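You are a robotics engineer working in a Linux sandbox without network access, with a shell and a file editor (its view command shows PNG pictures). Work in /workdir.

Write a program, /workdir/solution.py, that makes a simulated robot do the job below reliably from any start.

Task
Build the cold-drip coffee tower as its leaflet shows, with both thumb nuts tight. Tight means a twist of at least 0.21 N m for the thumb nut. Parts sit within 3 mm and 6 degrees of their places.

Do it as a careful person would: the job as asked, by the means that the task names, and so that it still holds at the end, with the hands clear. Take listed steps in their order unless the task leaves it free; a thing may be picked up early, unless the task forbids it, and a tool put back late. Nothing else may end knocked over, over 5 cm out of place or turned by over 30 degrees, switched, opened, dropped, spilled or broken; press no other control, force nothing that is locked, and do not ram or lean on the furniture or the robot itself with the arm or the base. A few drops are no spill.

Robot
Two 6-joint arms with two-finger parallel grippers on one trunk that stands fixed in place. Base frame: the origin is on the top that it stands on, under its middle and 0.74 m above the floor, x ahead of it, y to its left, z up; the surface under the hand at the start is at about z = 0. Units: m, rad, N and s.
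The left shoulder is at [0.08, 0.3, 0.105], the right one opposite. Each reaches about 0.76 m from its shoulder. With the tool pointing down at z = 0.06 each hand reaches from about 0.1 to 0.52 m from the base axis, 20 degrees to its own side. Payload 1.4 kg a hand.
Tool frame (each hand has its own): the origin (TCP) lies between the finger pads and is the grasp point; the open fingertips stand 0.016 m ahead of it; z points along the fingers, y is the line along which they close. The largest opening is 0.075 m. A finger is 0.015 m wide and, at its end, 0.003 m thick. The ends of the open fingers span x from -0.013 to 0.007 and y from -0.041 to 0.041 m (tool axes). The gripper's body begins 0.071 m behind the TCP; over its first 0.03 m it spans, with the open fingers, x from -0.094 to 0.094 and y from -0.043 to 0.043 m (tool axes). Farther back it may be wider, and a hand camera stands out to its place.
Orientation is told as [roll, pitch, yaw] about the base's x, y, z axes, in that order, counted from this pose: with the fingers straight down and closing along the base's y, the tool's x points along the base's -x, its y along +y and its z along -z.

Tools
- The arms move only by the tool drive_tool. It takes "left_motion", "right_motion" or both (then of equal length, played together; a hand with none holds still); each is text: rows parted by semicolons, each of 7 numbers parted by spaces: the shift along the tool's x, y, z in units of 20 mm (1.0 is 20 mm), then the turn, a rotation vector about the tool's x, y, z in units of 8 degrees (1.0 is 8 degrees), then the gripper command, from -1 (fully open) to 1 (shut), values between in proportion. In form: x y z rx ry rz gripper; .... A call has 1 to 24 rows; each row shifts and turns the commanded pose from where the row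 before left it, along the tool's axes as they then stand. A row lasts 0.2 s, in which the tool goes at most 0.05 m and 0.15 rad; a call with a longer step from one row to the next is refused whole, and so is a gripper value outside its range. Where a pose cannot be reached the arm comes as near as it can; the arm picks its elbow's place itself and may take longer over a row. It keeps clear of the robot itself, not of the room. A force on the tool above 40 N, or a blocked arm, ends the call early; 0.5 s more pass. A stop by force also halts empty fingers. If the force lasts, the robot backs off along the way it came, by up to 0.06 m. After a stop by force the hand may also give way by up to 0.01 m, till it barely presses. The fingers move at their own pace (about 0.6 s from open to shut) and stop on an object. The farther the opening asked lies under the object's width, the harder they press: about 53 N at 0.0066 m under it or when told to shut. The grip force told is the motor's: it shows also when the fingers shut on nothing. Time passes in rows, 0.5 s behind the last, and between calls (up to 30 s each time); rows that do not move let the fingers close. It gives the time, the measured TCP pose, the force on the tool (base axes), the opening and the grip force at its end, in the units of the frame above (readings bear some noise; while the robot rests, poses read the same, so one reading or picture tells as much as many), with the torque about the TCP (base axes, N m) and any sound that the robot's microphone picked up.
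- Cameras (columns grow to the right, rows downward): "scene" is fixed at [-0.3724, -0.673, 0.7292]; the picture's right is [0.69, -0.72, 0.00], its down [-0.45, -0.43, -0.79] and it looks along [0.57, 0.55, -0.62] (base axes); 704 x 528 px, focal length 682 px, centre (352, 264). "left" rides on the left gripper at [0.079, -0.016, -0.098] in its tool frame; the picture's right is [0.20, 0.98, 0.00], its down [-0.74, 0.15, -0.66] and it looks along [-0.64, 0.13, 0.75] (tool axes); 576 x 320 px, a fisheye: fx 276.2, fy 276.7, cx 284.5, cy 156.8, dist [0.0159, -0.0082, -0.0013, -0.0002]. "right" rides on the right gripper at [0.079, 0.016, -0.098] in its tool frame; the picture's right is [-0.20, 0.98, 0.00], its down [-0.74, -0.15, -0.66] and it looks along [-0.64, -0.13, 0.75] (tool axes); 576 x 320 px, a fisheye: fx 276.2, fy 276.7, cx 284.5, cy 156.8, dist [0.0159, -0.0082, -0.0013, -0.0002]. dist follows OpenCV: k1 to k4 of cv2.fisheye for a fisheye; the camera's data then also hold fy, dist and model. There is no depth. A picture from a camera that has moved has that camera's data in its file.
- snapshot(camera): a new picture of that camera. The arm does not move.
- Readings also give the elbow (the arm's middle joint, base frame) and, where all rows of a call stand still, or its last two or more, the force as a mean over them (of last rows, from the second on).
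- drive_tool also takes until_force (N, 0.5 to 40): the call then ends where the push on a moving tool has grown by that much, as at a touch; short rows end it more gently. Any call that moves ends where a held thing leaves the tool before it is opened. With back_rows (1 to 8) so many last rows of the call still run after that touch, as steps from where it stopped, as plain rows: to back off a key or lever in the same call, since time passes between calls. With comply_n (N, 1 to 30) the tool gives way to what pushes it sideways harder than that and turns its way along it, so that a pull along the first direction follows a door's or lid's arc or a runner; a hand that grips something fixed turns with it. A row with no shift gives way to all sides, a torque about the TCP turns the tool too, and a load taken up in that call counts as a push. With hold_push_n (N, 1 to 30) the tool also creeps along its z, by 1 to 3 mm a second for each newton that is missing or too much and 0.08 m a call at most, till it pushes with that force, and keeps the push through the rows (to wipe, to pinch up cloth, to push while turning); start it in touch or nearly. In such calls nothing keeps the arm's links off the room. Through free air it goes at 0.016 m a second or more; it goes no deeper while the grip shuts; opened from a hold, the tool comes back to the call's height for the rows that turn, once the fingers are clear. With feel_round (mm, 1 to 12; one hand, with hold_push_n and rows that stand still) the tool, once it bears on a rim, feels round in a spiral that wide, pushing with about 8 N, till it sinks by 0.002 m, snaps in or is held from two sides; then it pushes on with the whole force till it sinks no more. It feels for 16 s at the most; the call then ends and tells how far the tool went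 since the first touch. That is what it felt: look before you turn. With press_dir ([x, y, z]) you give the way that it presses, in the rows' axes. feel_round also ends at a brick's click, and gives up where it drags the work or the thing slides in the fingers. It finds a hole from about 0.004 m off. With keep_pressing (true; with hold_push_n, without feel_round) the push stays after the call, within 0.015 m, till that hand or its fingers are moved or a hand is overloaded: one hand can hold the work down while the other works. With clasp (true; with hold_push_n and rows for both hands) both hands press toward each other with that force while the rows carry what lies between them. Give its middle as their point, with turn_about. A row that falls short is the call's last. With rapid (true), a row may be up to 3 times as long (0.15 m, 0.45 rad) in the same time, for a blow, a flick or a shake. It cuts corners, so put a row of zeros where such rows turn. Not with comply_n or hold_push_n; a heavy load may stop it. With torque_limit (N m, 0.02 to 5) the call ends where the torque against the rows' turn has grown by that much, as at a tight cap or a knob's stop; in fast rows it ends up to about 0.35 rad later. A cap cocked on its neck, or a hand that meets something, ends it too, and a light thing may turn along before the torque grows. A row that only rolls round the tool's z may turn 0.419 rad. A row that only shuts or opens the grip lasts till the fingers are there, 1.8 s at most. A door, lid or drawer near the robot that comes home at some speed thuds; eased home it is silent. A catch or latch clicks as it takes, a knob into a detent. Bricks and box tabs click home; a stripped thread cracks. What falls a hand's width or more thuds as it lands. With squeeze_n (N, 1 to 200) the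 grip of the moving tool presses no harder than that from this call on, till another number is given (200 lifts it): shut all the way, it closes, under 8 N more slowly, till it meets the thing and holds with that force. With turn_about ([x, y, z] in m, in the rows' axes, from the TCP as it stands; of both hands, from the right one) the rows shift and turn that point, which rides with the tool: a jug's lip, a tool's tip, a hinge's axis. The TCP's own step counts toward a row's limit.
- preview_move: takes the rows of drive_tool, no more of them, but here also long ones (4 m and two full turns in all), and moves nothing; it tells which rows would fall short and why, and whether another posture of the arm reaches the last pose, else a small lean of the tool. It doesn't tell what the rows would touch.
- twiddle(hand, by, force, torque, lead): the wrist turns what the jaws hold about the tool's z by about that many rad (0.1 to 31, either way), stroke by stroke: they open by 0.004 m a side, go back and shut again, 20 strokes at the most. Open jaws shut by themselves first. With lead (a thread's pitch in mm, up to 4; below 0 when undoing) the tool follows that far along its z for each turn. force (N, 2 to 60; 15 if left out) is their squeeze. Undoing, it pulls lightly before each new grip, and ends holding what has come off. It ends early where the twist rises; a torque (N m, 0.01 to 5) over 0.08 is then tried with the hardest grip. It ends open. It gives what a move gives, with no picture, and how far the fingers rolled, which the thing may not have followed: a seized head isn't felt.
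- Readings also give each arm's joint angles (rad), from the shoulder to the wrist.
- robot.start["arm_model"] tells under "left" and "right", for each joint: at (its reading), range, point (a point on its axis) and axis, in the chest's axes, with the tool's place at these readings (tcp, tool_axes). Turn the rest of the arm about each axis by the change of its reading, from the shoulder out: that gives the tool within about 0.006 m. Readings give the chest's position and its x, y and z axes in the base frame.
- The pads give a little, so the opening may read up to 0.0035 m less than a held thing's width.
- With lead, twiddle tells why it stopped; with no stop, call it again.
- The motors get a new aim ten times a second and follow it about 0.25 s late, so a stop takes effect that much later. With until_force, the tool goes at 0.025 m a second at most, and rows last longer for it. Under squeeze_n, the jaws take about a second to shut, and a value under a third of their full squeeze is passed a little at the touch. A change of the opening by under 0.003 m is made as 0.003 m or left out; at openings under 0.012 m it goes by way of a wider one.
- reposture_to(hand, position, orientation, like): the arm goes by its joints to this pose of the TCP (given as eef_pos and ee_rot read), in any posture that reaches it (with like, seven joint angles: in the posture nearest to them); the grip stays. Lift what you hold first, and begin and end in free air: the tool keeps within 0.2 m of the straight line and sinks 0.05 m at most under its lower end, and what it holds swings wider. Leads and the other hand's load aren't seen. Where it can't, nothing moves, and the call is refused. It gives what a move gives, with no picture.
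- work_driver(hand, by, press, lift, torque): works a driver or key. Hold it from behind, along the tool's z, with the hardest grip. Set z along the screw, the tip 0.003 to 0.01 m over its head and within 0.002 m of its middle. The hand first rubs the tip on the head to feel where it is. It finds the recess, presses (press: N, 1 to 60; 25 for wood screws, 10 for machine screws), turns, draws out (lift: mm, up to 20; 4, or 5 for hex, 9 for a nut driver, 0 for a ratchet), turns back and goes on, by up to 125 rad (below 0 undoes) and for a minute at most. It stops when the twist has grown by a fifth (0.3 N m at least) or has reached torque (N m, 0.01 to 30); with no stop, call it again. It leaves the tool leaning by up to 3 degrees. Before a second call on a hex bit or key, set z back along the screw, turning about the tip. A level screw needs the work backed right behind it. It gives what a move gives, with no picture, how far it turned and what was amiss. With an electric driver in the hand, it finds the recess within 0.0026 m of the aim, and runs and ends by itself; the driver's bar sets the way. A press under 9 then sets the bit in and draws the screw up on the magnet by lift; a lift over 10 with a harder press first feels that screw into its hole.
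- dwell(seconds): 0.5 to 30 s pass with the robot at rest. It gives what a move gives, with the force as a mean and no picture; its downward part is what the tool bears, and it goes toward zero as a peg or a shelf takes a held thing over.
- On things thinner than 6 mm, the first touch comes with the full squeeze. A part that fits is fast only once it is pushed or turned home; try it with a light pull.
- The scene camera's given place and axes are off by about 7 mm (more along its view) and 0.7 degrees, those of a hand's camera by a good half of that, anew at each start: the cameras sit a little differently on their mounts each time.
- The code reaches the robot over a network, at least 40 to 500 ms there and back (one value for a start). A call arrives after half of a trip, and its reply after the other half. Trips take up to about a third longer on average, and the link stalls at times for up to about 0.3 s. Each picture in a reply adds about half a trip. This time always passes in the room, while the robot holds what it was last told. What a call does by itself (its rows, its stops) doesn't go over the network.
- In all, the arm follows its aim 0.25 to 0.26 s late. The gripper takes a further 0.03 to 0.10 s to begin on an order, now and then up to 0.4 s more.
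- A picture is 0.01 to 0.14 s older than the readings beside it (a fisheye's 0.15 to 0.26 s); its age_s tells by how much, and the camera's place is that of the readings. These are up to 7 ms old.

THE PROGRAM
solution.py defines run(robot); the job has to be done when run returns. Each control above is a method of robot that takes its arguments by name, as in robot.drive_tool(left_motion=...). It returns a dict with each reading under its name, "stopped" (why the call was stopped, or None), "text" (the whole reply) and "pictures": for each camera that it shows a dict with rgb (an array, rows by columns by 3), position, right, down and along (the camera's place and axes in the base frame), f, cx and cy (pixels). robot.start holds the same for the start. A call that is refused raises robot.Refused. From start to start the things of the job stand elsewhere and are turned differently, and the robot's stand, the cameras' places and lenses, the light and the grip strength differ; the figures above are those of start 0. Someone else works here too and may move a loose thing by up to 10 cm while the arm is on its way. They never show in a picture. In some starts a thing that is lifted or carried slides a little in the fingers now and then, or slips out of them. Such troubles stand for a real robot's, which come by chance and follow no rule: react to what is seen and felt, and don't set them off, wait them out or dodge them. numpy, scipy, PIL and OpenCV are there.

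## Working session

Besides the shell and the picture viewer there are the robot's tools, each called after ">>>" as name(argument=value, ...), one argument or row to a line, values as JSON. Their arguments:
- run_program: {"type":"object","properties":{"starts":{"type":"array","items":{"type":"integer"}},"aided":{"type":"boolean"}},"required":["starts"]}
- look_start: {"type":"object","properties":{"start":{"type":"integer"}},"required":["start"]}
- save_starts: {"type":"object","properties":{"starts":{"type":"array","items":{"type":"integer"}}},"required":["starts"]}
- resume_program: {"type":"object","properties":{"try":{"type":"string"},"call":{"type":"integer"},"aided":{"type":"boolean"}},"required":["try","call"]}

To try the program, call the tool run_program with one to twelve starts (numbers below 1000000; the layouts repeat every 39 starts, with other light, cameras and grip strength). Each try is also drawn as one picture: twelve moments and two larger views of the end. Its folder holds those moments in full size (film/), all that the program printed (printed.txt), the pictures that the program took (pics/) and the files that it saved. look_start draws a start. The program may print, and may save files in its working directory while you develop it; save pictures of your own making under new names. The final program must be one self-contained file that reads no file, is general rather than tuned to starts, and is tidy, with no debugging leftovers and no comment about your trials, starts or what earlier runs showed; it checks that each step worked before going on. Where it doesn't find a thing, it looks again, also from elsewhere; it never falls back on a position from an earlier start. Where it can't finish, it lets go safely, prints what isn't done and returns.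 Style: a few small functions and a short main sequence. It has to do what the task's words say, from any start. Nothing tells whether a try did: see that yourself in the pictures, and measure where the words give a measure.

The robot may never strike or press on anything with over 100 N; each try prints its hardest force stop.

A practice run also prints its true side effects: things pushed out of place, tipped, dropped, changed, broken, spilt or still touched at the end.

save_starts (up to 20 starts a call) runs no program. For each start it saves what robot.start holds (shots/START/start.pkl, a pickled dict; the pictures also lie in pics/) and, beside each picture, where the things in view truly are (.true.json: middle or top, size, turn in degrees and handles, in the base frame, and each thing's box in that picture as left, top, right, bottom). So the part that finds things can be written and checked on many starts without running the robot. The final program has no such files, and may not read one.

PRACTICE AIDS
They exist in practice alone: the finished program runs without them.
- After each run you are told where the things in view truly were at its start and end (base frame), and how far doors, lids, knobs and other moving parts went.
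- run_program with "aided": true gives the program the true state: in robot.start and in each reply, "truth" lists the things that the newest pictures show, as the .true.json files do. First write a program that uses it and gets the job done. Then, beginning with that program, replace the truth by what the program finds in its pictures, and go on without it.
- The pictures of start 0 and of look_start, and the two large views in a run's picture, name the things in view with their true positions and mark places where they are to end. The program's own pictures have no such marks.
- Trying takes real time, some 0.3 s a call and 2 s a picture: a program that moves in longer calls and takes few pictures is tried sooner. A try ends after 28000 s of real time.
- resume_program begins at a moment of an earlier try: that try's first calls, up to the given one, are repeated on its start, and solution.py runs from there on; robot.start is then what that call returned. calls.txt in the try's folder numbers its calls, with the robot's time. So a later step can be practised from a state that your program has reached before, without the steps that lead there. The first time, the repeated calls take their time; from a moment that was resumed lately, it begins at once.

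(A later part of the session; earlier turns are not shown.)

```bash
cd /workdir; cat > dev/kin.py <<'E'
import numpy as np, time, pickle, cv2
from scipy.spatial.transform import Rotation as Rot
SIDE={'left':1,'right':-1}
DOWN=np.diag([-1.,1,-1])
LO=np.array([-2.5,-1.536,0.035,-1.536,-1.536,-2.059]); HI=np.array([2.5,2.059,3.054,1.536,1.536,2.059])
def rx(a): c,s=np.cos(a),np.sin(a); return np.array([[1,0,0],[0,c,-s],[0,s,c]])
def ry(a): c,s=np.cos(a),np.sin(a); return np.array([[c,0,s],[0,1,0],[-s,0,c]])
def rz(a): c,s=np.cos(a),np.sin(a); return np.array([[c,-s,0],[s,c,0],[0,0,1]])
def rot(rpy): return Rot.from_euler('xyz',rpy).as_matrix()@DOWN
def tool(head,tilt): return rz(head)@ry(-tilt)@DOWN
def joints(r,h):
    a=r[h+'_joint angles']; s=-SIDE[h]
    return np.array([s*a[0],a[1],a[3],a[4],s*(a[5]-np.pi/2),s*a[6]])
def fk(h,q):
    R=rz(q[0]); p=np.array([.06,.3*SIDE[h],.105])+R@[.02,0,0]
    R=R@ry(q[1]); p=p+R@[0,0,.264]
    R=R@ry(q[2]); p=p+R@[-.06,0,.245]
    R=R@ry(q[3]); p=p+R@[0,0,.074]
    R=R@rx(q[4])@rz(q[5]); return p+R@[.044,0,.1663],R
def ik(h,p,R):
    w=p-R@[.044,0,.1663]-[.06,.3*SIDE[h],.105]
    q1=np.arctan2(w[1],w[0]); M=rz(-q1)@R
    q5=-np.arcsin(np.clip(M[1,2],-1,1)); P=np.arctan2(M[0,2],M[2,2])%(2*np.pi); q6=np.arctan2(M[1,0],M[1,1])
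    x=np.hypot(w[0],w[1])-.02-.074*np.sin(P); z=w[2]-.074*np.cos(P)
    a,b=.264,np.hypot(.06,.245); c=(x*x+z*z-a*a-b*b)/(2*a*b)
    if abs(c)>1: return None
    e=np.arccos(c); q2=np.arctan2(x,z)-np.arctan2(b*np.sin(e),a+b*c); q3=e+np.arctan2(.06,.245)
    return np.array([q1,q2,q3,P-q2-q3,q5,q6])
def margin(h,p,R):
    q=ik(h,np.array(p),R)
    return -1 if q is None else min((q-LO).min(),(HI-q).min())
E
cat > /tmp/k.py <<'E'
import sys; sys.path.insert(0,'dev')
from kin import *
S=pickle.load(open('shots/0/start.pkl','rb'))
for h in SIDE: q=joints(S,h); p,R=fk(h,q); print(p-S[h+'_eef_pos'],np.abs(R-rot(S[h+'_ee_rot'])).max(),np.abs(ik(h,p,R)-q).max())
rs=np.arange(.1,.76,.05)
for head in [0,45,70]:
  print('heading off radial',head,'; tilt range'); print('     ',' '.join('%7.2f'%r for r in rs))
  for z in [.02,.08,.15,.2,.235,.27,.31]:
    o=[]
    for r in rs:
        ok=[t for t in range(-30,101) if margin('left',[.06+r,.3,z],tool(np.radians(head),np.radians(t)))>0.03]
        o.append('%3d:%3d'%(min(ok),max(ok)) if ok else '   -   ')
    print('%.3f'%z,' '.join(o))
E
python3 /tmp/k.py
```

```text
[ 2.98229508e-04 -9.85715838e-05  3.44436465e-04] 0.0023150346725774214 4.440892098500626e-16
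[ 5.00060175e-05  1.39320673e-04 -1.53990421e-04] 0.0009969264813411791 8.881784197001252e-16
heading off radial 0 ; tilt range
         0.10    0.15    0.20    0.25    0.30    0.35    0.40    0.45    0.50    0.55    0.60    0.65    0.70    0.75
0.020 -30: 39 -30: 50 -30: 53 -30: 58 -27: 66 -19: 79 -11: 81  -2: 85   8: 89  20: 93  31: 99  43:100  55:100  72:100
0.080 -30: 46 -30: 56 -29: 68 -23: 71 -17: 76 -10: 89  -3: 90   4: 92  14: 95  25: 99  36:100  47:100  59:100  75:100
0.150   5: 50  -4: 66  -6: 77  -5: 89  -2: 91   2:100   7:100  14:100  23:100  33:100  43:100  53:100  65:100  81:100
0.200  26: 50  14: 74   9: 84   8:100   9:100  12:100  16:100  22:100  30:100  39:100  49:100  59:100  71:100  87:100
0.235  36: 50  25: 75  19: 91  16:100  17:100  19:100  22:100  28:100  36:100  45:100  54:100  64:100  75:100  92:100
0.270  44: 50  33: 75  27: 98  24:100  24:100  25:100  29:100  34:100  42:100  50:100  59:100  69:100  80:100  99:100
0.310    -     42: 75  36:100  33:100  32:100  33:100  36:100  41:100  49:100  57:100  65:100  75:100  87:100    -   
heading off radial 45 ; tilt range
         0.10    0.15    0.20    0.25    0.30    0.35    0.40    0.45    0.50    0.55    0.60    0.65    0.70    0.75
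0.020 -30: 47 -30: 63 -30: 78 -30: 87 -30: 86 -27: 87 -17: 88  -6: 90   7: 93  24: 96  40:100  56:100  76:100    -   
0.080 -30: 41 -30: 63 -30: 78 -30: 89 -23: 89 -16: 90  -7: 92   3: 93  16: 96  31: 99  46:100  61:100  79:100    -   
0.150  13: 23  -4: 52  -8: 78  -7: 89  -4: 93   1: 95   8: 96  17: 98  28:100  42:100  55:100  69:100  86:100    -   
0.200    -       -     14: 71  11: 89  12: 96  15: 98  21:100  28:100  38:100  50:100  62:100  75:100  92:100    -   
0.235    -       -     31: 63  24: 89  23: 98  25:100  29:100  36:100  45:100  57:100  68:100  79:100 100:100    -   
0.270    -       -       -     38: 93  34:100  35:100  38:100  44:100  53:100  63:100  73:100  84:100    -       -   
0.310    -       -       -     54: 94  47:100  46:100  48:100  53:100  61:100  70:100  79:100  90:100    -       -   
heading off radial 70 ; tilt range
         0.10    0.15    0.20    0.25    0.30    0.35    0.40    0.45    0.50    0.55    0.60    0.65    0.70    0.75
0.020 -30: 38 -30: 49 -30: 57 -30: 65 -30: 72 -30: 77 -30: 82 -18: 86   5: 86  41: 87  80: 95    -       -       -   
0.080 -30: 34 -30: 49 -30: 57 -30: 65 -30: 72 -30: 77 -18: 82   0: 86  24: 86  58: 87  83: 97    -       -       -   
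0.150    -     -3: 27 -13: 47 -14: 61 -10: 70  -1: 76  12: 81  31: 85  53: 86  77: 87  86: 98    -       -       -   
0.200    -       -       -       -     29: 52  34: 65  46: 74  60: 82  74: 86  84: 87  88: 97    -       -       -   
0.235    -       -       -       -       -       -       -       -     84: 86  87: 87  89: 96    -       -       -   
0.270    -       -       -       -       -       -       -       -       -     94: 94  90: 94    -       -       -   
0.310    -       -       -       -       -       -       -       -       -     94: 98    -       -       -       -   
```

```bash
cd /workdir; cat > dev/mot0.py <<'E'
class Bot:
    def __init__(s,robot):
        s.robot=robot; s.r=robot.start; s.log=[('start',{},robot.start,None)]; s.truth=robot.start.get('truth')
        s.cmd={h:s.pose(h) for h in SIDE}; s.g={h:-1 for h in SIDE}; s.out=open('out.txt','w')
    def say(s,*a): print(*a,file=s.out,flush=True)
    def pose(s,h): return np.array(s.r[h+'_eef_pos']),rot(s.r[h+'_ee_rot'])
    def call(s,name,**k):
        r=getattr(s.robot,name)(**k)
        if 'left_eef_pos' in r: s.r=r
        s.truth=r.get('truth',s.truth)
        s.log.append((name,k,r,dict(s.cmd)))
        ex=[l for l in r['text'].split('\n') if not l.startswith(('left_','right_','chest','clock','taken','left joints allow','right joints allow'))]
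        if ex: s.say('   #',len(s.log)-1,name,ex)
        return r
    def rows(s,h,poses,g=None):
        if g is not None: s.g[h]=g
        out=[]
        for p,R in poses:
            p0,Ra=s.cmd[h]
            out.append(' '.join('%.5f'%v for v in [*(Ra.T@(p-p0)/.02),*(np.degrees(Rot.from_matrix(Ra.T@R).as_rotvec())/8),s.g[h]])); s.cmd[h]=(np.array(p),R)
        return out
    def play(s,h,poses,g=None,**k):
        for i in range(0,len(poses),24):
            r=s.call('drive_tool',**{h+'_motion':'; '.join(s.rows(h,poses[i:i+24],g))},**k)
            if r['stopped']: break
        return r
    def line(s,h,p,R=None,step=.02,rest=2,g=None,**k):
        p0,Ra=s.cmd[h]; R=Ra if R is None else R; p=np.array(p); rv=Rot.from_matrix(Ra.T@R).as_rotvec()
        n=int(max(1,np.ceil(np.linalg.norm(p-p0)/step),np.ceil(np.linalg.norm(rv)/.12)))
        return s.play(h,[(p0+(p-p0)*t,Ra@Rot.from_rotvec(rv*t).as_matrix()) for t in np.arange(1,n+1)/n]+[(p,R)]*rest,g,**k)
    def joint(s,h,p,R,rest=3):
        q0=ik(h,*s.cmd[h]); q1=ik(h,np.array(p),R)
        for n in range(1,100):
            P=[fk(h,q0+(q1-q0)*(1-np.cos(np.pi*t))/2) for t in np.arange(n+1)/n]
            if all(np.linalg.norm(a[0]-b[0])<.048 and Rot.from_matrix(a[1].T@b[1]).magnitude()<.145 for a,b in zip(P,P[1:])): break
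        return s.play(h,P[1:]+[P[-1]]*rest)
    def grip(s,h,w,**k): return s.play(h,[s.cmd[h]],1-2*w/.075,**k)
    def snap(s,c): return s.call('snapshot',camera=c)['pictures'][c]
    def save(s): pickle.dump(s.log,open('log.pkl','wb'))
def run(robot):
    np.set_printoptions(precision=4,suppress=True,linewidth=200)
    b=Bot(robot)
    try: main(b)
    except Exception:
        import traceback; b.say(traceback.format_exc())
    b.save()
E
cat > dev/e1.py <<'E'
def main(b):
    D=np.radians
    def rep(h,t=''):
        p,R=b.pose(h); b.say(t,'t=%.1f'%b.r['clock'],'err mm',((p-b.cmd[h][0])*1e3).round(1),'dq mrad',((joints(b.r,h)-ik(h,*b.cmd[h]))*1e3).round(0),'F',b.r[h+'_force'],b.r[h+'_wrist_torque'])
    h='left'
    b.joint(h,[.33,.25,.28],tool(D(-20),D(40)),rest=0); rep(h,'arrive')
    for i in range(3): b.play(h,[b.cmd[h]]); rep(h,'zero')
    b.call('dwell',seconds=3); rep(h,'dwell')
    for i in range(8):
        b.line(h,b.cmd[h][0]+np.array([.02,.02,.02])*(-1)**i); rep(h,'20mm')
    for ax in range(3):
        for sg in [1]*6+[-1]*6:
            p=b.pose(h)[0]; b.line(h,b.cmd[h][0]+np.eye(3)[ax]*.001*sg,rest=1); rep(h,'ax%d %+d moved %s'%(ax,sg,((b.pose(h)[0]-p)*1e3).round(1)))
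    for i in range(4):
        b.joint(h,[.3,.4,.15],tool(D(20),D(10))); rep(h,'A')
        b.joint(h,[.33,.25,.28],tool(D(-20),D(40))); rep(h,'B')
E
cat dev/kin.py dev/mot0.py dev/e1.py > solution.py
```

```text
(no output)
```

>>> run_program(
  starts=[0],
  aided=true,
)

```text
start 0: the program ran to its end; ended at 90 s after 57 calls; force stops 0; side effects: none; picture: runs/005_start0/film.png
truly, at the start (base frame, m): tower base middle [0.348, -0.119, 0.12], turned -98.0 degrees; coffee carafe middle [0.433, 0.224, 0.043], turned 56.0 degrees; spacer tube middle [0.223, -0.311, 0.05], turned -90.0 degrees; spacer tube middle [0.288, -0.311, 0.05], turned -90.0 degrees; spacer tube middle [0.223, -0.371, 0.05], turned -90.0 degrees; spacer tube middle [0.288, -0.371, 0.05], turned -90.0 degrees; tower shelf middle [0.161, 0.088, 0.015], turned 65.0 degrees; tower shelf middle [0.305, 0.119, 0.015], turned -90.0 degrees; grounds cylinder middle [0.19, -0.133, 0.037], turned 173.0 degrees; coffee strainer middle [0.245, 0.249, 0.033], turned 80.0 degrees; water flask middle [0.475, -0.162, 0.05], turned -31.0 degrees; flask lid middle [0.367, -0.435, 0.025], turned -104.0 degrees; thumb nut middle [0.165, -0.503, 0.017], turned -111.0 degrees; thumb nut middle [0.393, -0.266, 0.017], turned 155.0 degrees; blue work board middle [0.322, -0.141, 0.016], turned -90.0 degrees; coffee tower leaflet middle [0.603, 0.17, 0.133], turned -90.0 degrees
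truly, at the end (base frame, m): tower base middle [0.348, -0.119, 0.12], turned -98.0 degrees; coffee carafe middle [0.433, 0.224, 0.043], turned 56.0 degrees; spacer tube middle [0.223, -0.311, 0.05], turned -90.0 degrees; spacer tube middle [0.288, -0.311, 0.05], turned -90.0 degrees; spacer tube middle [0.223, -0.371, 0.05], turned -90.0 degrees; spacer tube middle [0.288, -0.371, 0.05], turned -90.0 degrees; tower shelf middle [0.161, 0.088, 0.015], turned 65.0 degrees; tower shelf middle [0.305, 0.119, 0.015], turned -90.0 degrees; grounds cylinder middle [0.19, -0.133, 0.037], turned 173.0 degrees; coffee strainer middle [0.245, 0.249, 0.033], turned 80.0 degrees; water flask middle [0.475, -0.162, 0.05], turned -31.0 degrees; flask lid middle [0.367, -0.435, 0.025], turned -104.0 degrees; thumb nut middle [0.165, -0.503, 0.017], turned -111.0 degrees; thumb nut middle [0.393, -0.266, 0.017], turned 155.0 degrees; blue work board middle [0.322, -0.141, 0.016], turned -90.0 degrees; coffee tower leaflet middle [0.603, 0.17, 0.133], turned -90.0 degrees
```

```bash
cd /workdir; d=$(ls -d runs/* | tail -1); ls $d; cat $d/out.txt
```

```text
calls.txt
film
film.png
log.pkl
out.txt
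pics
printed.txt
solution.py
arrive t=2.5 err mm [-1.1  4.   0.5] dq mrad [  8.  10. -16.  20. -16. -15.] F [1.9, 0.3, 3.6] [-0.02, 0.1, 0.09]
zero t=3.4 err mm [-1.3  3.4  0.3] dq mrad [  4.  10. -16.  20. -16. -13.] F [1.6, 1.3, 3.5] [0.01, 0.11, 0.1]
zero t=4.3 err mm [-1.3  3.4  0.3] dq mrad [  4.  10. -16.  20. -16. -13.] F [2.6, 1.0, 3.4] [-0.02, 0.13, 0.08]
zero t=5.3 err mm [-1.3  3.3  0.2] dq mrad [  4.  10. -15.  20. -16. -13.] F [1.3, 0.3, 2.6] [0.0, 0.12, 0.06]
dwell t=9.0 err mm [-1.4  3.2 -0.1] dq mrad [  4.  10. -15.  20. -14. -13.] F [0.6, 0.1, 3.7] [0.03, 0.03, 0.1]
20mm t=10.6 err mm [-0.8  0.6 -2.2] dq mrad [ -4. -11.  21. -13. -12. -13.] F [-1.9, -1.7, -5.3] [0.03, -0.06, 0.07]
20mm t=12.1 err mm [-1.2  0.5  2.1] dq mrad [ 10.   8. -18.  20.  18.  18.] F [2.4, 1.3, 3.9] [0.0, 0.06, -0.11]
20mm t=13.7 err mm [ 0.1  0.9 -2.1] dq mrad [ -1. -10.  21. -15. -11. -11.] F [-3.1, -1.0, -6.1] [0.02, -0.08, 0.08]
20mm t=15.2 err mm [-1.9  1.4  1.5] dq mrad [ 13.   5. -15.  18.  19.  21.] F [2.2, 1.4, 3.6] [-0.01, 0.04, -0.11]
20mm t=16.7 err mm [ 0.5  0.6 -2.3] dq mrad [ -2. -10.  21. -17. -12. -13.] F [-2.7, -1.6, -6.0] [0.02, -0.03, 0.11]
20mm t=18.3 err mm [0.2 1.1 0.5] dq mrad [ 13.  10. -11.  11.  21.  21.] F [1.7, 0.3, 4.2] [0.0, 0.11, -0.04]
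20mm t=19.8 err mm [-0.1  0.2 -3.2] dq mrad [ -4. -13.  28. -20. -12. -15.] F [-1.8, -1.4, -4.5] [0.03, -0.03, 0.07]
20mm t=21.4 err mm [-2.   0.8  0.5] dq mrad [10.  5. -9. 15. 18. 18.] F [1.7, 0.7, 4.2] [-0.01, 0.07, -0.09]
ax0 +1 moved [ 0.2 -0.2  0. ] t=22.5 err mm [-2.8  0.6  0.5] dq mrad [ 8.  1. -7. 16. 16. 15.] F [1.6, 1.6, 1.7] [0.02, 0.03, -0.05]
ax0 +1 moved [ 0.   0.  -0.1] t=23.7 err mm [-3.8  0.6  0.4] dq mrad [ 7. -2. -5. 17. 16. 15.] F [1.4, 0.9, 1.5] [0.01, 0.07, -0.08]
ax0 +1 moved [ 0.1 -0.1  0. ] t=24.8 err mm [-4.7  0.5  0.4] dq mrad [ 7. -5. -2. 19. 15. 15.] F [0.0, 1.2, 0.6] [0.0, 0.1, -0.06]
ax0 +1 moved [ 0.4 -0.3  0. ] t=26.0 err mm [-5.3  0.2  0.4] dq mrad [ 4. -9. -0. 18. 15. 12.] F [-1.2, 3.0, -0.7] [0.04, 0.09, -0.09]
ax0 +1 moved [0.1 0.  0. ] t=27.1 err mm [-6.2  0.2  0.4] dq mrad [  5. -12.   2.  19.  15.  14.] F [-1.4, 0.3, -1.0] [0.01, 0.08, -0.06]
ax0 +1 moved [ 1.4 -0.1 -1.2] t=28.2 err mm [-5.8  0.1 -0.8] dq mrad [ 5. -8.  4. 18. 14. 11.] F [-1.3, 0.8, -1.1] [0.0, 0.08, -0.04]
ax0 -1 moved [ 0.1 -0.1  0.1] t=29.4 err mm [-4.7  0.  -0.7] dq mrad [ 3. -5.  2. 16. 15. 12.] F [-0.3, 0.4, -0.1] [-0.01, 0.07, -0.03]
ax0 -1 moved [-0.1 -0.1  0. ] t=30.5 err mm [-3.8 -0.1 -0.7] dq mrad [ 4. -4. -0. 15. 15. 12.] F [0.6, 0.5, 1.0] [0.05, 0.06, -0.06]
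ax0 -1 moved [0.  0.2 0. ] t=31.7 err mm [-2.8  0.1 -0.7] dq mrad [ 7. -0. -2. 14. 15. 13.] F [0.3, 0.2, 1.0] [0.02, 0.02, -0.08]
ax0 -1 moved [ 0.  -0.2  0. ] t=33.0 err mm [-1.8 -0.1 -0.7] dq mrad [ 5.  3. -4. 12. 16. 13.] F [0.8, 1.7, 1.6] [0.01, 0.04, -0.06]
ax0 -1 moved [-0.1  0.1  0. ] t=34.1 err mm [-0.9  0.  -0.7] dq mrad [ 6.  6. -6. 11. 16. 13.] F [1.5, -0.1, 1.9] [-0.01, 0.03, -0.06]
ax0 -1 moved [0. 0. 0.] t=35.2 err mm [ 0.1  0.  -0.7] dq mrad [ 6. 10. -8. 10. 16. 14.] F [1.6, 0.2, 3.3] [-0.01, 0.03, -0.05]
ax1 +1 moved [ 0.   0.4 -0.1] t=36.4 err mm [ 0.1 -0.6 -0.8] dq mrad [ 4. 10. -8.  9. 13. 10.] F [1.3, -0.1, 2.3] [0.02, 0.04, -0.04]
ax1 +1 moved [0.1 0.6 0. ] t=37.5 err mm [ 0.2 -1.  -0.8] dq mrad [ 2. 10. -8.  9. 10.  6.] F [1.5, -0.5, 2.0] [-0.02, 0.02, 0.01]
ax1 +1 moved [ 0.   0.2 -0.1] t=38.7 err mm [ 0.2 -1.8 -0.9] dq mrad [-3. 10. -8.  8.  7.  4.] F [2.2, -2.0, 2.8] [0.02, 0.02, 0.0]
ax1 +1 moved [0. 0. 0.] t=39.8 err mm [ 0.2 -2.8 -0.9] dq mrad [-8. 10. -8.  7.  4.  1.] F [1.0, -0.8, 2.3] [0.01, 0.07, 0.0]
ax1 +1 moved [0.4 1.7 0. ] t=40.9 err mm [ 0.6 -2.1 -0.9] dq mrad [-6. 11. -6.  6.  1. -3.] F [1.4, -1.2, 2.6] [0.0, 0.06, 0.03]
ax1 +1 moved [0.  1.4 0.2] t=42.1 err mm [ 0.6 -1.7 -0.7] dq mrad [-7.  9. -6.  6. -0. -7.] F [2.2, -0.9, 2.6] [0.0, 0.03, 0.07]
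ax1 -1 moved [ 0.  -0.1 -0.1] t=43.2 err mm [ 0.6 -0.8 -0.8] dq mrad [-2.  9. -6.  6.  1. -3.] F [1.5, -1.3, 1.6] [0.01, 0.03, 0.03]
ax1 -1 moved [-0.1 -0.3  0. ] t=44.4 err mm [ 0.5 -0.1 -0.8] dq mrad [ 1.  8. -6.  7.  4.  1.] F [1.1, -0.6, 1.5] [-0.02, 0.04, -0.03]
ax1 -1 moved [-0.1 -0.8  0.4] t=45.5 err mm [ 0.4  0.1 -0.4] dq mrad [ 4.  8. -6.  8.  7.  4.] F [1.0, -0.1, 1.8] [0.04, 0.05, -0.03]
ax1 -1 moved [-0.1 -0.2  0. ] t=46.6 err mm [ 0.3  0.9 -0.4] dq mrad [ 8.  8. -6.  9. 10.  6.] F [1.7, 0.4, 2.5] [0.02, 0.05, -0.01]
ax1 -1 moved [-0.3 -1.7 -0.5] t=47.8 err mm [-0.   0.2 -0.9] dq mrad [ 7.  8. -6.  9. 13. 10.] F [1.4, 1.9, 2.4] [-0.01, 0.03, -0.05]
ax1 -1 moved [-0.2 -1.  -0.2] t=49.0 err mm [-0.2  0.2 -1.1] dq mrad [ 6.  8. -6. 10. 14. 14.] F [1.9, 1.0, 1.9] [0.02, 0.04, -0.05]
ax2 +1 moved [ 0.   0.  -0.1] t=50.1 err mm [-0.2  0.2 -2.2] dq mrad [ 6.  5.  0.  4. 14. 14.] F [0.9, 2.0, 2.5] [-0.03, 0.01, -0.09]
ax2 +1 moved [-0.1  0.   0.1] t=51.3 err mm [-0.3  0.2 -3.1] dq mrad [ 6.  3.  6.  2. 14. 14.] F [-0.1, 1.5, 0.7] [0.02, -0.02, -0.08]
ax2 +1 moved [ 0.  -0.1  0. ] t=52.4 err mm [-0.3  0.1 -4.1] dq mrad [ 6.  1. 12. -2. 14. 14.] F [-0.5, 1.7, -1.7] [0.02, 0.01, -0.04]
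ax2 +1 moved [0.  0.1 0.2] t=53.6 err mm [-0.3  0.2 -4.9] dq mrad [ 6. -1. 19. -6. 14. 14.] F [-0.6, 1.0, -2.8] [-0.01, -0.05, -0.05]
ax2 +1 moved [ 0.1 -0.1  0.1] t=54.7 err mm [-0.2  0.1 -5.8] dq mrad [  6.  -3.  23. -10.  14.  14.] F [-2.0, 1.4, -4.9] [0.02, -0.05, -0.08]
ax2 +1 moved [ 0.6 -0.1  2.9] t=56.0 err mm [ 0.4  0.  -3.9] dq mrad [  6.  -5.  22. -14.  14.  14.] F [-2.0, 1.6, -4.0] [-0.01, -0.03, -0.07]
ax2 -1 moved [0.  0.  0.2] t=57.1 err mm [ 0.4  0.  -2.7] dq mrad [  6.  -3.  16. -10.  14.  14.] F [-0.5, 0.7, -2.2] [-0.03, -0.05, -0.09]
ax2 -1 moved [0. 0. 0.] t=58.3 err mm [ 0.4  0.  -1.7] dq mrad [ 6. -1. 10. -6. 14. 14.] F [-0.4, 0.6, -1.6] [-0.01, -0.03, -0.07]
ax2 -1 moved [0.  0.  0.1] t=59.4 err mm [ 0.4  0.  -0.6] dq mrad [ 6.  1.  3. -2. 14. 14.] F [0.0, 0.5, 0.2] [0.01, 0.0, -0.07]
ax2 -1 moved [0. 0. 0.] t=60.6 err mm [0.4 0.  0.4] dq mrad [ 6.  3. -3.  2. 14. 14.] F [-0.7, 0.1, -0.2] [-0.03, -0.03, -0.06]
ax2 -1 moved [ 0.  -0.2 -0.1] t=61.7 err mm [ 0.4 -0.2  1.3] dq mrad [ 6.  5. -9.  6. 14. 14.] F [1.5, 0.9, 1.8] [-0.01, 0.04, -0.1]
ax2 -1 moved [0. 0. 0.] t=62.9 err mm [ 0.4 -0.2  2.3] dq mrad [  6.   8. -15.  10.  14.  14.] F [2.1, 0.8, 2.5] [-0.01, 0.03, -0.07]
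A t=66.2 err mm [ 7.3 -2.   6.2] dq mrad [-10.  -9. -15. -13.  13.  11.] F [0.1, 0.1, 1.7] [-0.03, -0.07, -0.06]
B t=69.6 err mm [ -4.1   3.1 -10.8] dq mrad [  3.   8.  19.  20. -17. -17.] F [-0.8, 0.7, -3.7] [0.05, 0.09, 0.12]
A t=72.9 err mm [ 6.2 -0.9  7.4] dq mrad [ -6. -17. -12. -13.  13.  18.] F [1.3, -0.8, 2.9] [-0.01, -0.06, -0.06]
B t=76.3 err mm [ -1.4   4.1 -11.8] dq mrad [ 10.  17.  19.  15. -12. -10.] F [0.3, 0.2, -3.0] [0.1, 0.04, 0.09]
A t=79.6 err mm [ 6.7 -1.7  6.8] dq mrad [ -8. -12. -15. -11.  13.  11.] F [0.8, -1.0, 2.6] [-0.03, -0.06, -0.06]
B t=83.0 err mm [ -2.5   3.9 -11.6] dq mrad [  6.  10.  22.  13. -14. -15.] F [-0.5, 0.4, -3.3] [0.03, 0.04, 0.07]
A t=86.3 err mm [ 6.5 -2.   7.4] dq mrad [ -8. -17. -12. -14.  17.  15.] F [1.3, 0.3, 1.1] [0.0, -0.04, -0.09]
B t=89.7 err mm [ -2.8   1.4 -11. ] dq mrad [ -6.  13.  17.  17. -21. -24.] F [0.0, 1.1, -3.5] [0.02, 0.05, 0.09]
```

```bash
cd /workdir
cat > dev/e2.py <<'E'
def main(b):
    D=np.radians; rng=np.random.default_rng(0)
    for h,s in SIDE.items():
        b.joint(h,[.36,.36*s,.25],tool(0,D(30)))
    # fingers at several openings
    for h in SIDE:
        for w in [.075,.05,.028,.012,0,.075]:
            b.grip(h,w); b.call('dwell',seconds=.5); b.snap(h)
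    # look at each other
    b.joint('left',[.33,.16,.33],tool(D(-60),D(75)))
    b.joint('right',[.36,-.3,.33],tool(0,D(50)))
    for p,hd,t in [([.42,-.05,.33],0,55),([.36,-.05,.33],60,50),([.36,-.03,.33],75,85)]:
        b.joint('right',p,tool(D(hd),D(t))); b.snap('left'); b.snap('right'); b.snap('scene')
    b.joint('right',[.36,-.36,.33],tool(0,D(50)))
    b.joint('left',[.33,.3,.25],tool(0,D(30)))
    for h,s in SIDE.items():
        n=0
        while n<36:
            p=np.array([rng.uniform(.18,.42),rng.uniform(.1,.36),rng.uniform(.125,.27)]) if s>0 else np.array([rng.uniform(.18,.46),rng.uniform(-.52,-.32),rng.uniform(.135,.27)])
            az=np.arctan2(p[1]-.3*s,p[0]-.06); R=tool(az+rng.uniform(-1,1),rng.uniform(-.1,.6))@rx(rng.uniform(-.2,.2))
            if margin(h,p,R)<.04: continue
            b.joint(h,p,R); b.snap(h); n+=1
        b.joint(h,[.33,.36*s,.25],tool(0,D(30)))
E
cat dev/kin.py dev/mot0.py dev/e2.py > solution.py
```

```text
(no output)
```

>>> run_program(
  starts=[0],
  aided=true,
)

```text
start 0: the program ran to its end; ended at 322 s after 201 calls; force stops 0; side effects: none; picture: runs/006_start0/film.png
truly, at the start (base frame, m): tower base middle [0.348, -0.119, 0.12], turned -98.0 degrees; coffee carafe middle [0.433, 0.224, 0.043], turned 56.0 degrees; spacer tube middle [0.223, -0.311, 0.05], turned -90.0 degrees; spacer tube middle [0.288, -0.311, 0.05], turned -90.0 degrees; spacer tube middle [0.223, -0.371, 0.05], turned -90.0 degrees; spacer tube middle [0.288, -0.371, 0.05], turned -90.0 degrees; tower shelf middle [0.161, 0.088, 0.015], turned 65.0 degrees; tower shelf middle [0.305, 0.119, 0.015], turned -90.0 degrees; grounds cylinder middle [0.19, -0.133, 0.037], turned 173.0 degrees; coffee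 strainer middle [0.245, 0.249, 0.033], turned 80.0 degrees; water flask middle [0.475, -0.162, 0.05], turned -31.0 degrees; flask lid middle [0.367, -0.435, 0.025], turned -104.0 degrees; thumb nut middle [0.165, -0.503, 0.017], turned -111.0 degrees; thumb nut middle [0.393, -0.266, 0.017], turned 155.0 degrees; blue work board middle [0.322, -0.141, 0.016], turned -90.0 degrees; coffee tower leaflet middle [0.603, 0.17, 0.133], turned -90.0 degrees
truly, at the end (base frame, m): tower base middle [0.348, -0.119, 0.12], turned -98.0 degrees; coffee carafe middle [0.433, 0.224, 0.043], turned 56.0 degrees; spacer tube middle [0.223, -0.311, 0.05], turned -90.0 degrees; spacer tube middle [0.288, -0.311, 0.05], turned -90.0 degrees; spacer tube middle [0.223, -0.371, 0.05], turned -90.0 degrees; spacer tube middle [0.288, -0.371, 0.05], turned -90.0 degrees; tower shelf middle [0.161, 0.088, 0.015], turned 65.0 degrees; tower shelf middle [0.305, 0.119, 0.015], turned -90.0 degrees; grounds cylinder middle [0.19, -0.133, 0.037], turned 173.0 degrees; coffee strainer middle [0.245, 0.249, 0.033], turned 80.0 degrees; water flask middle [0.475, -0.162, 0.05], turned -31.0 degrees; flask lid middle [0.367, -0.435, 0.025], turned -104.0 degrees; thumb nut middle [0.165, -0.503, 0.017], turned -111.0 degrees; thumb nut middle [0.393, -0.266, 0.017], turned 155.0 degrees; blue work board middle [0.322, -0.141, 0.016], turned -90.0 degrees; coffee tower leaflet middle [0.603, 0.17, 0.133], turned -90.0 degrees
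```

```bash
cd /workdir; d=$(ls -d runs/* | tail -1); ls -la $d; cat $d/out.txt; cat > dev/view.py <<'E'
import pickle,sys,glob,numpy as np,cv2
def load(n): return pickle.load(open(sorted(glob.glob('/workdir/runs/%03d_*'%n))[0]+'/log.pkl','rb'))
def shots(log):
    out=[];r=log[0][2]
    for i,e in enumerate(log):
        if 'left_eef_pos' in e[2]: r=e[2]
        if e[0]=='snapshot': c=e[1]['camera']; out.append(dict(i=i,cam=c,pic=e[2]['pictures'][c],r=r,truth=e[2].get('truth'),cmd=e[3]))
    return out
def sheet(ims,cols,scale=1,path='/tmp/m.png',labels=None):
    ims=[cv2.resize(np.ascontiguousarray(m),None,fx=scale,fy=scale,interpolation=cv2.INTER_CUBIC if scale>1 else cv2.INTER_AREA) for m in ims]
    H=max(m.shape[0] for m in ims);W=max(m.shape[1] for m in ims)
    S=np.zeros((H*(-(-len(ims)//cols)),W*cols,3),np.uint8)
    for i,m in enumerate(ims):
        if m.ndim==2: m=np.dstack([m]*3)
        if labels is not None: cv2.putText(m,str(labels[i]),(3,16),0,.55,(255,255,0),2)
        S[i//cols*H:i//cols*H+m.shape[0],i%cols*W:i%cols*W+m.shape[1]]=m
    cv2.imwrite(path,S[...,::-1])
E
python3 -c "
import sys; sys.path.insert(0,'dev')
from view import *
S=shots(load(6)); I=[0,2,4,12,15,18,13,16,19]
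sheet([S[i]['pic']['rgb'][::-1,::-1] for i in I],3,1.15,labels=I)"
```

```text
total 56624
drwxr-xr-x 4 agent agent     4096 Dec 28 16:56 .
drwxr-xr-x 6 agent agent     4096 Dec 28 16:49 ..
-rw-r--r-- 1 agent agent     4191 Jan  1  1970 calls.txt
drwxr-xr-x 2 agent agent     4096 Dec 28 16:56 film
-rw-r--r-- 1 agent agent  1782397 Jan  1  1970 film.png
-rw-r--r-- 1 agent agent 56155317 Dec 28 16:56 log.pkl
-rw-r--r-- 1 agent agent        0 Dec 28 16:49 out.txt
drwxr-xr-x 2 agent agent    12288 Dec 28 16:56 pics
-rw-r--r-- 1 agent agent        0 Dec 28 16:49 printed.txt
-rw-r--r-- 1 agent agent     5241 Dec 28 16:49 solution.py
```

View /tmp/m.png

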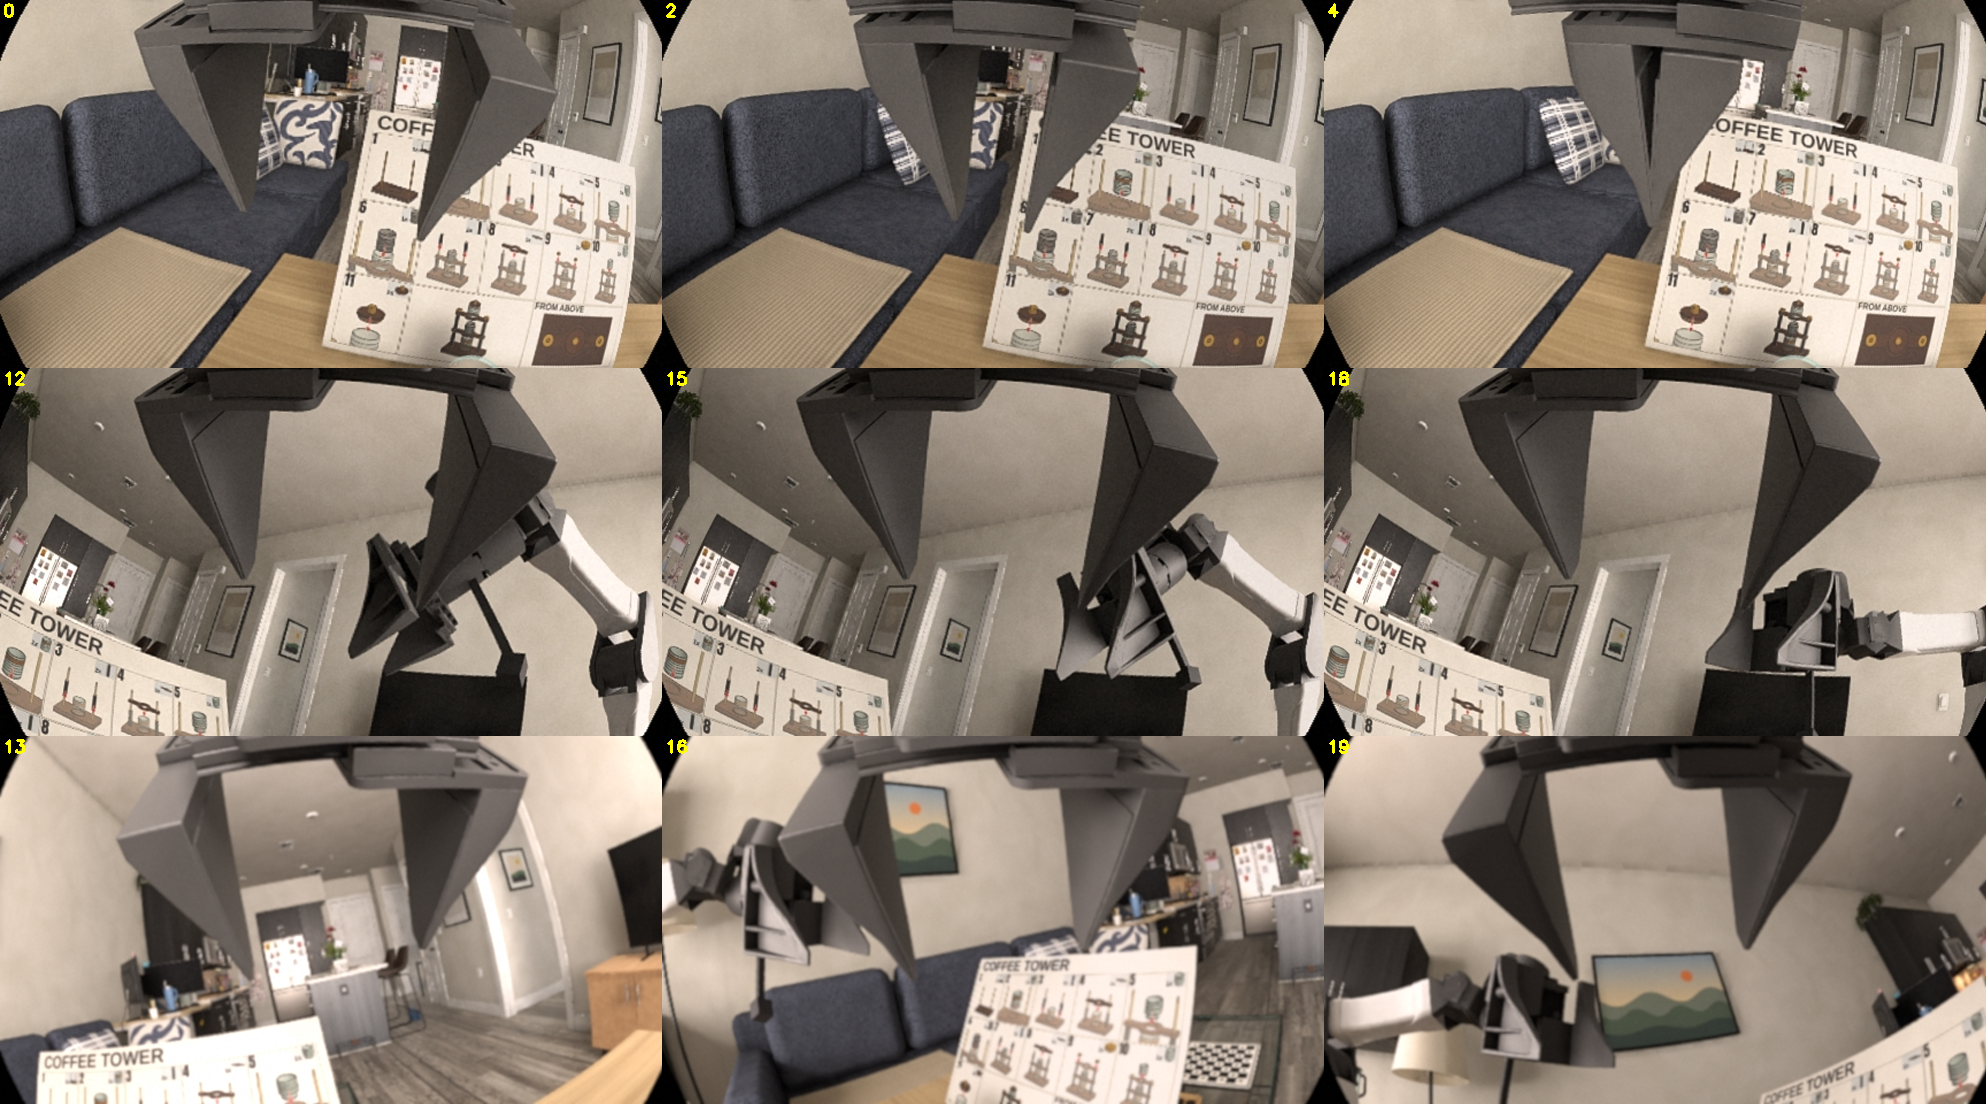

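```bash
cd /workdir; df -h . | tail -1; python3 -c "
import sys; sys.path.insert(0,'dev')
from view import *
S=shots(load(6)); 
I=sorted(range(21,93),key=lambda i:S[i]['pic']['along'][2])[:20]
sheet([S[i]['pic']['rgb'][::-1,::-1] for i in I],4,.85,labels=I)"
```

```text
/dev/vda        252G  1.6G   80G   2% /
```

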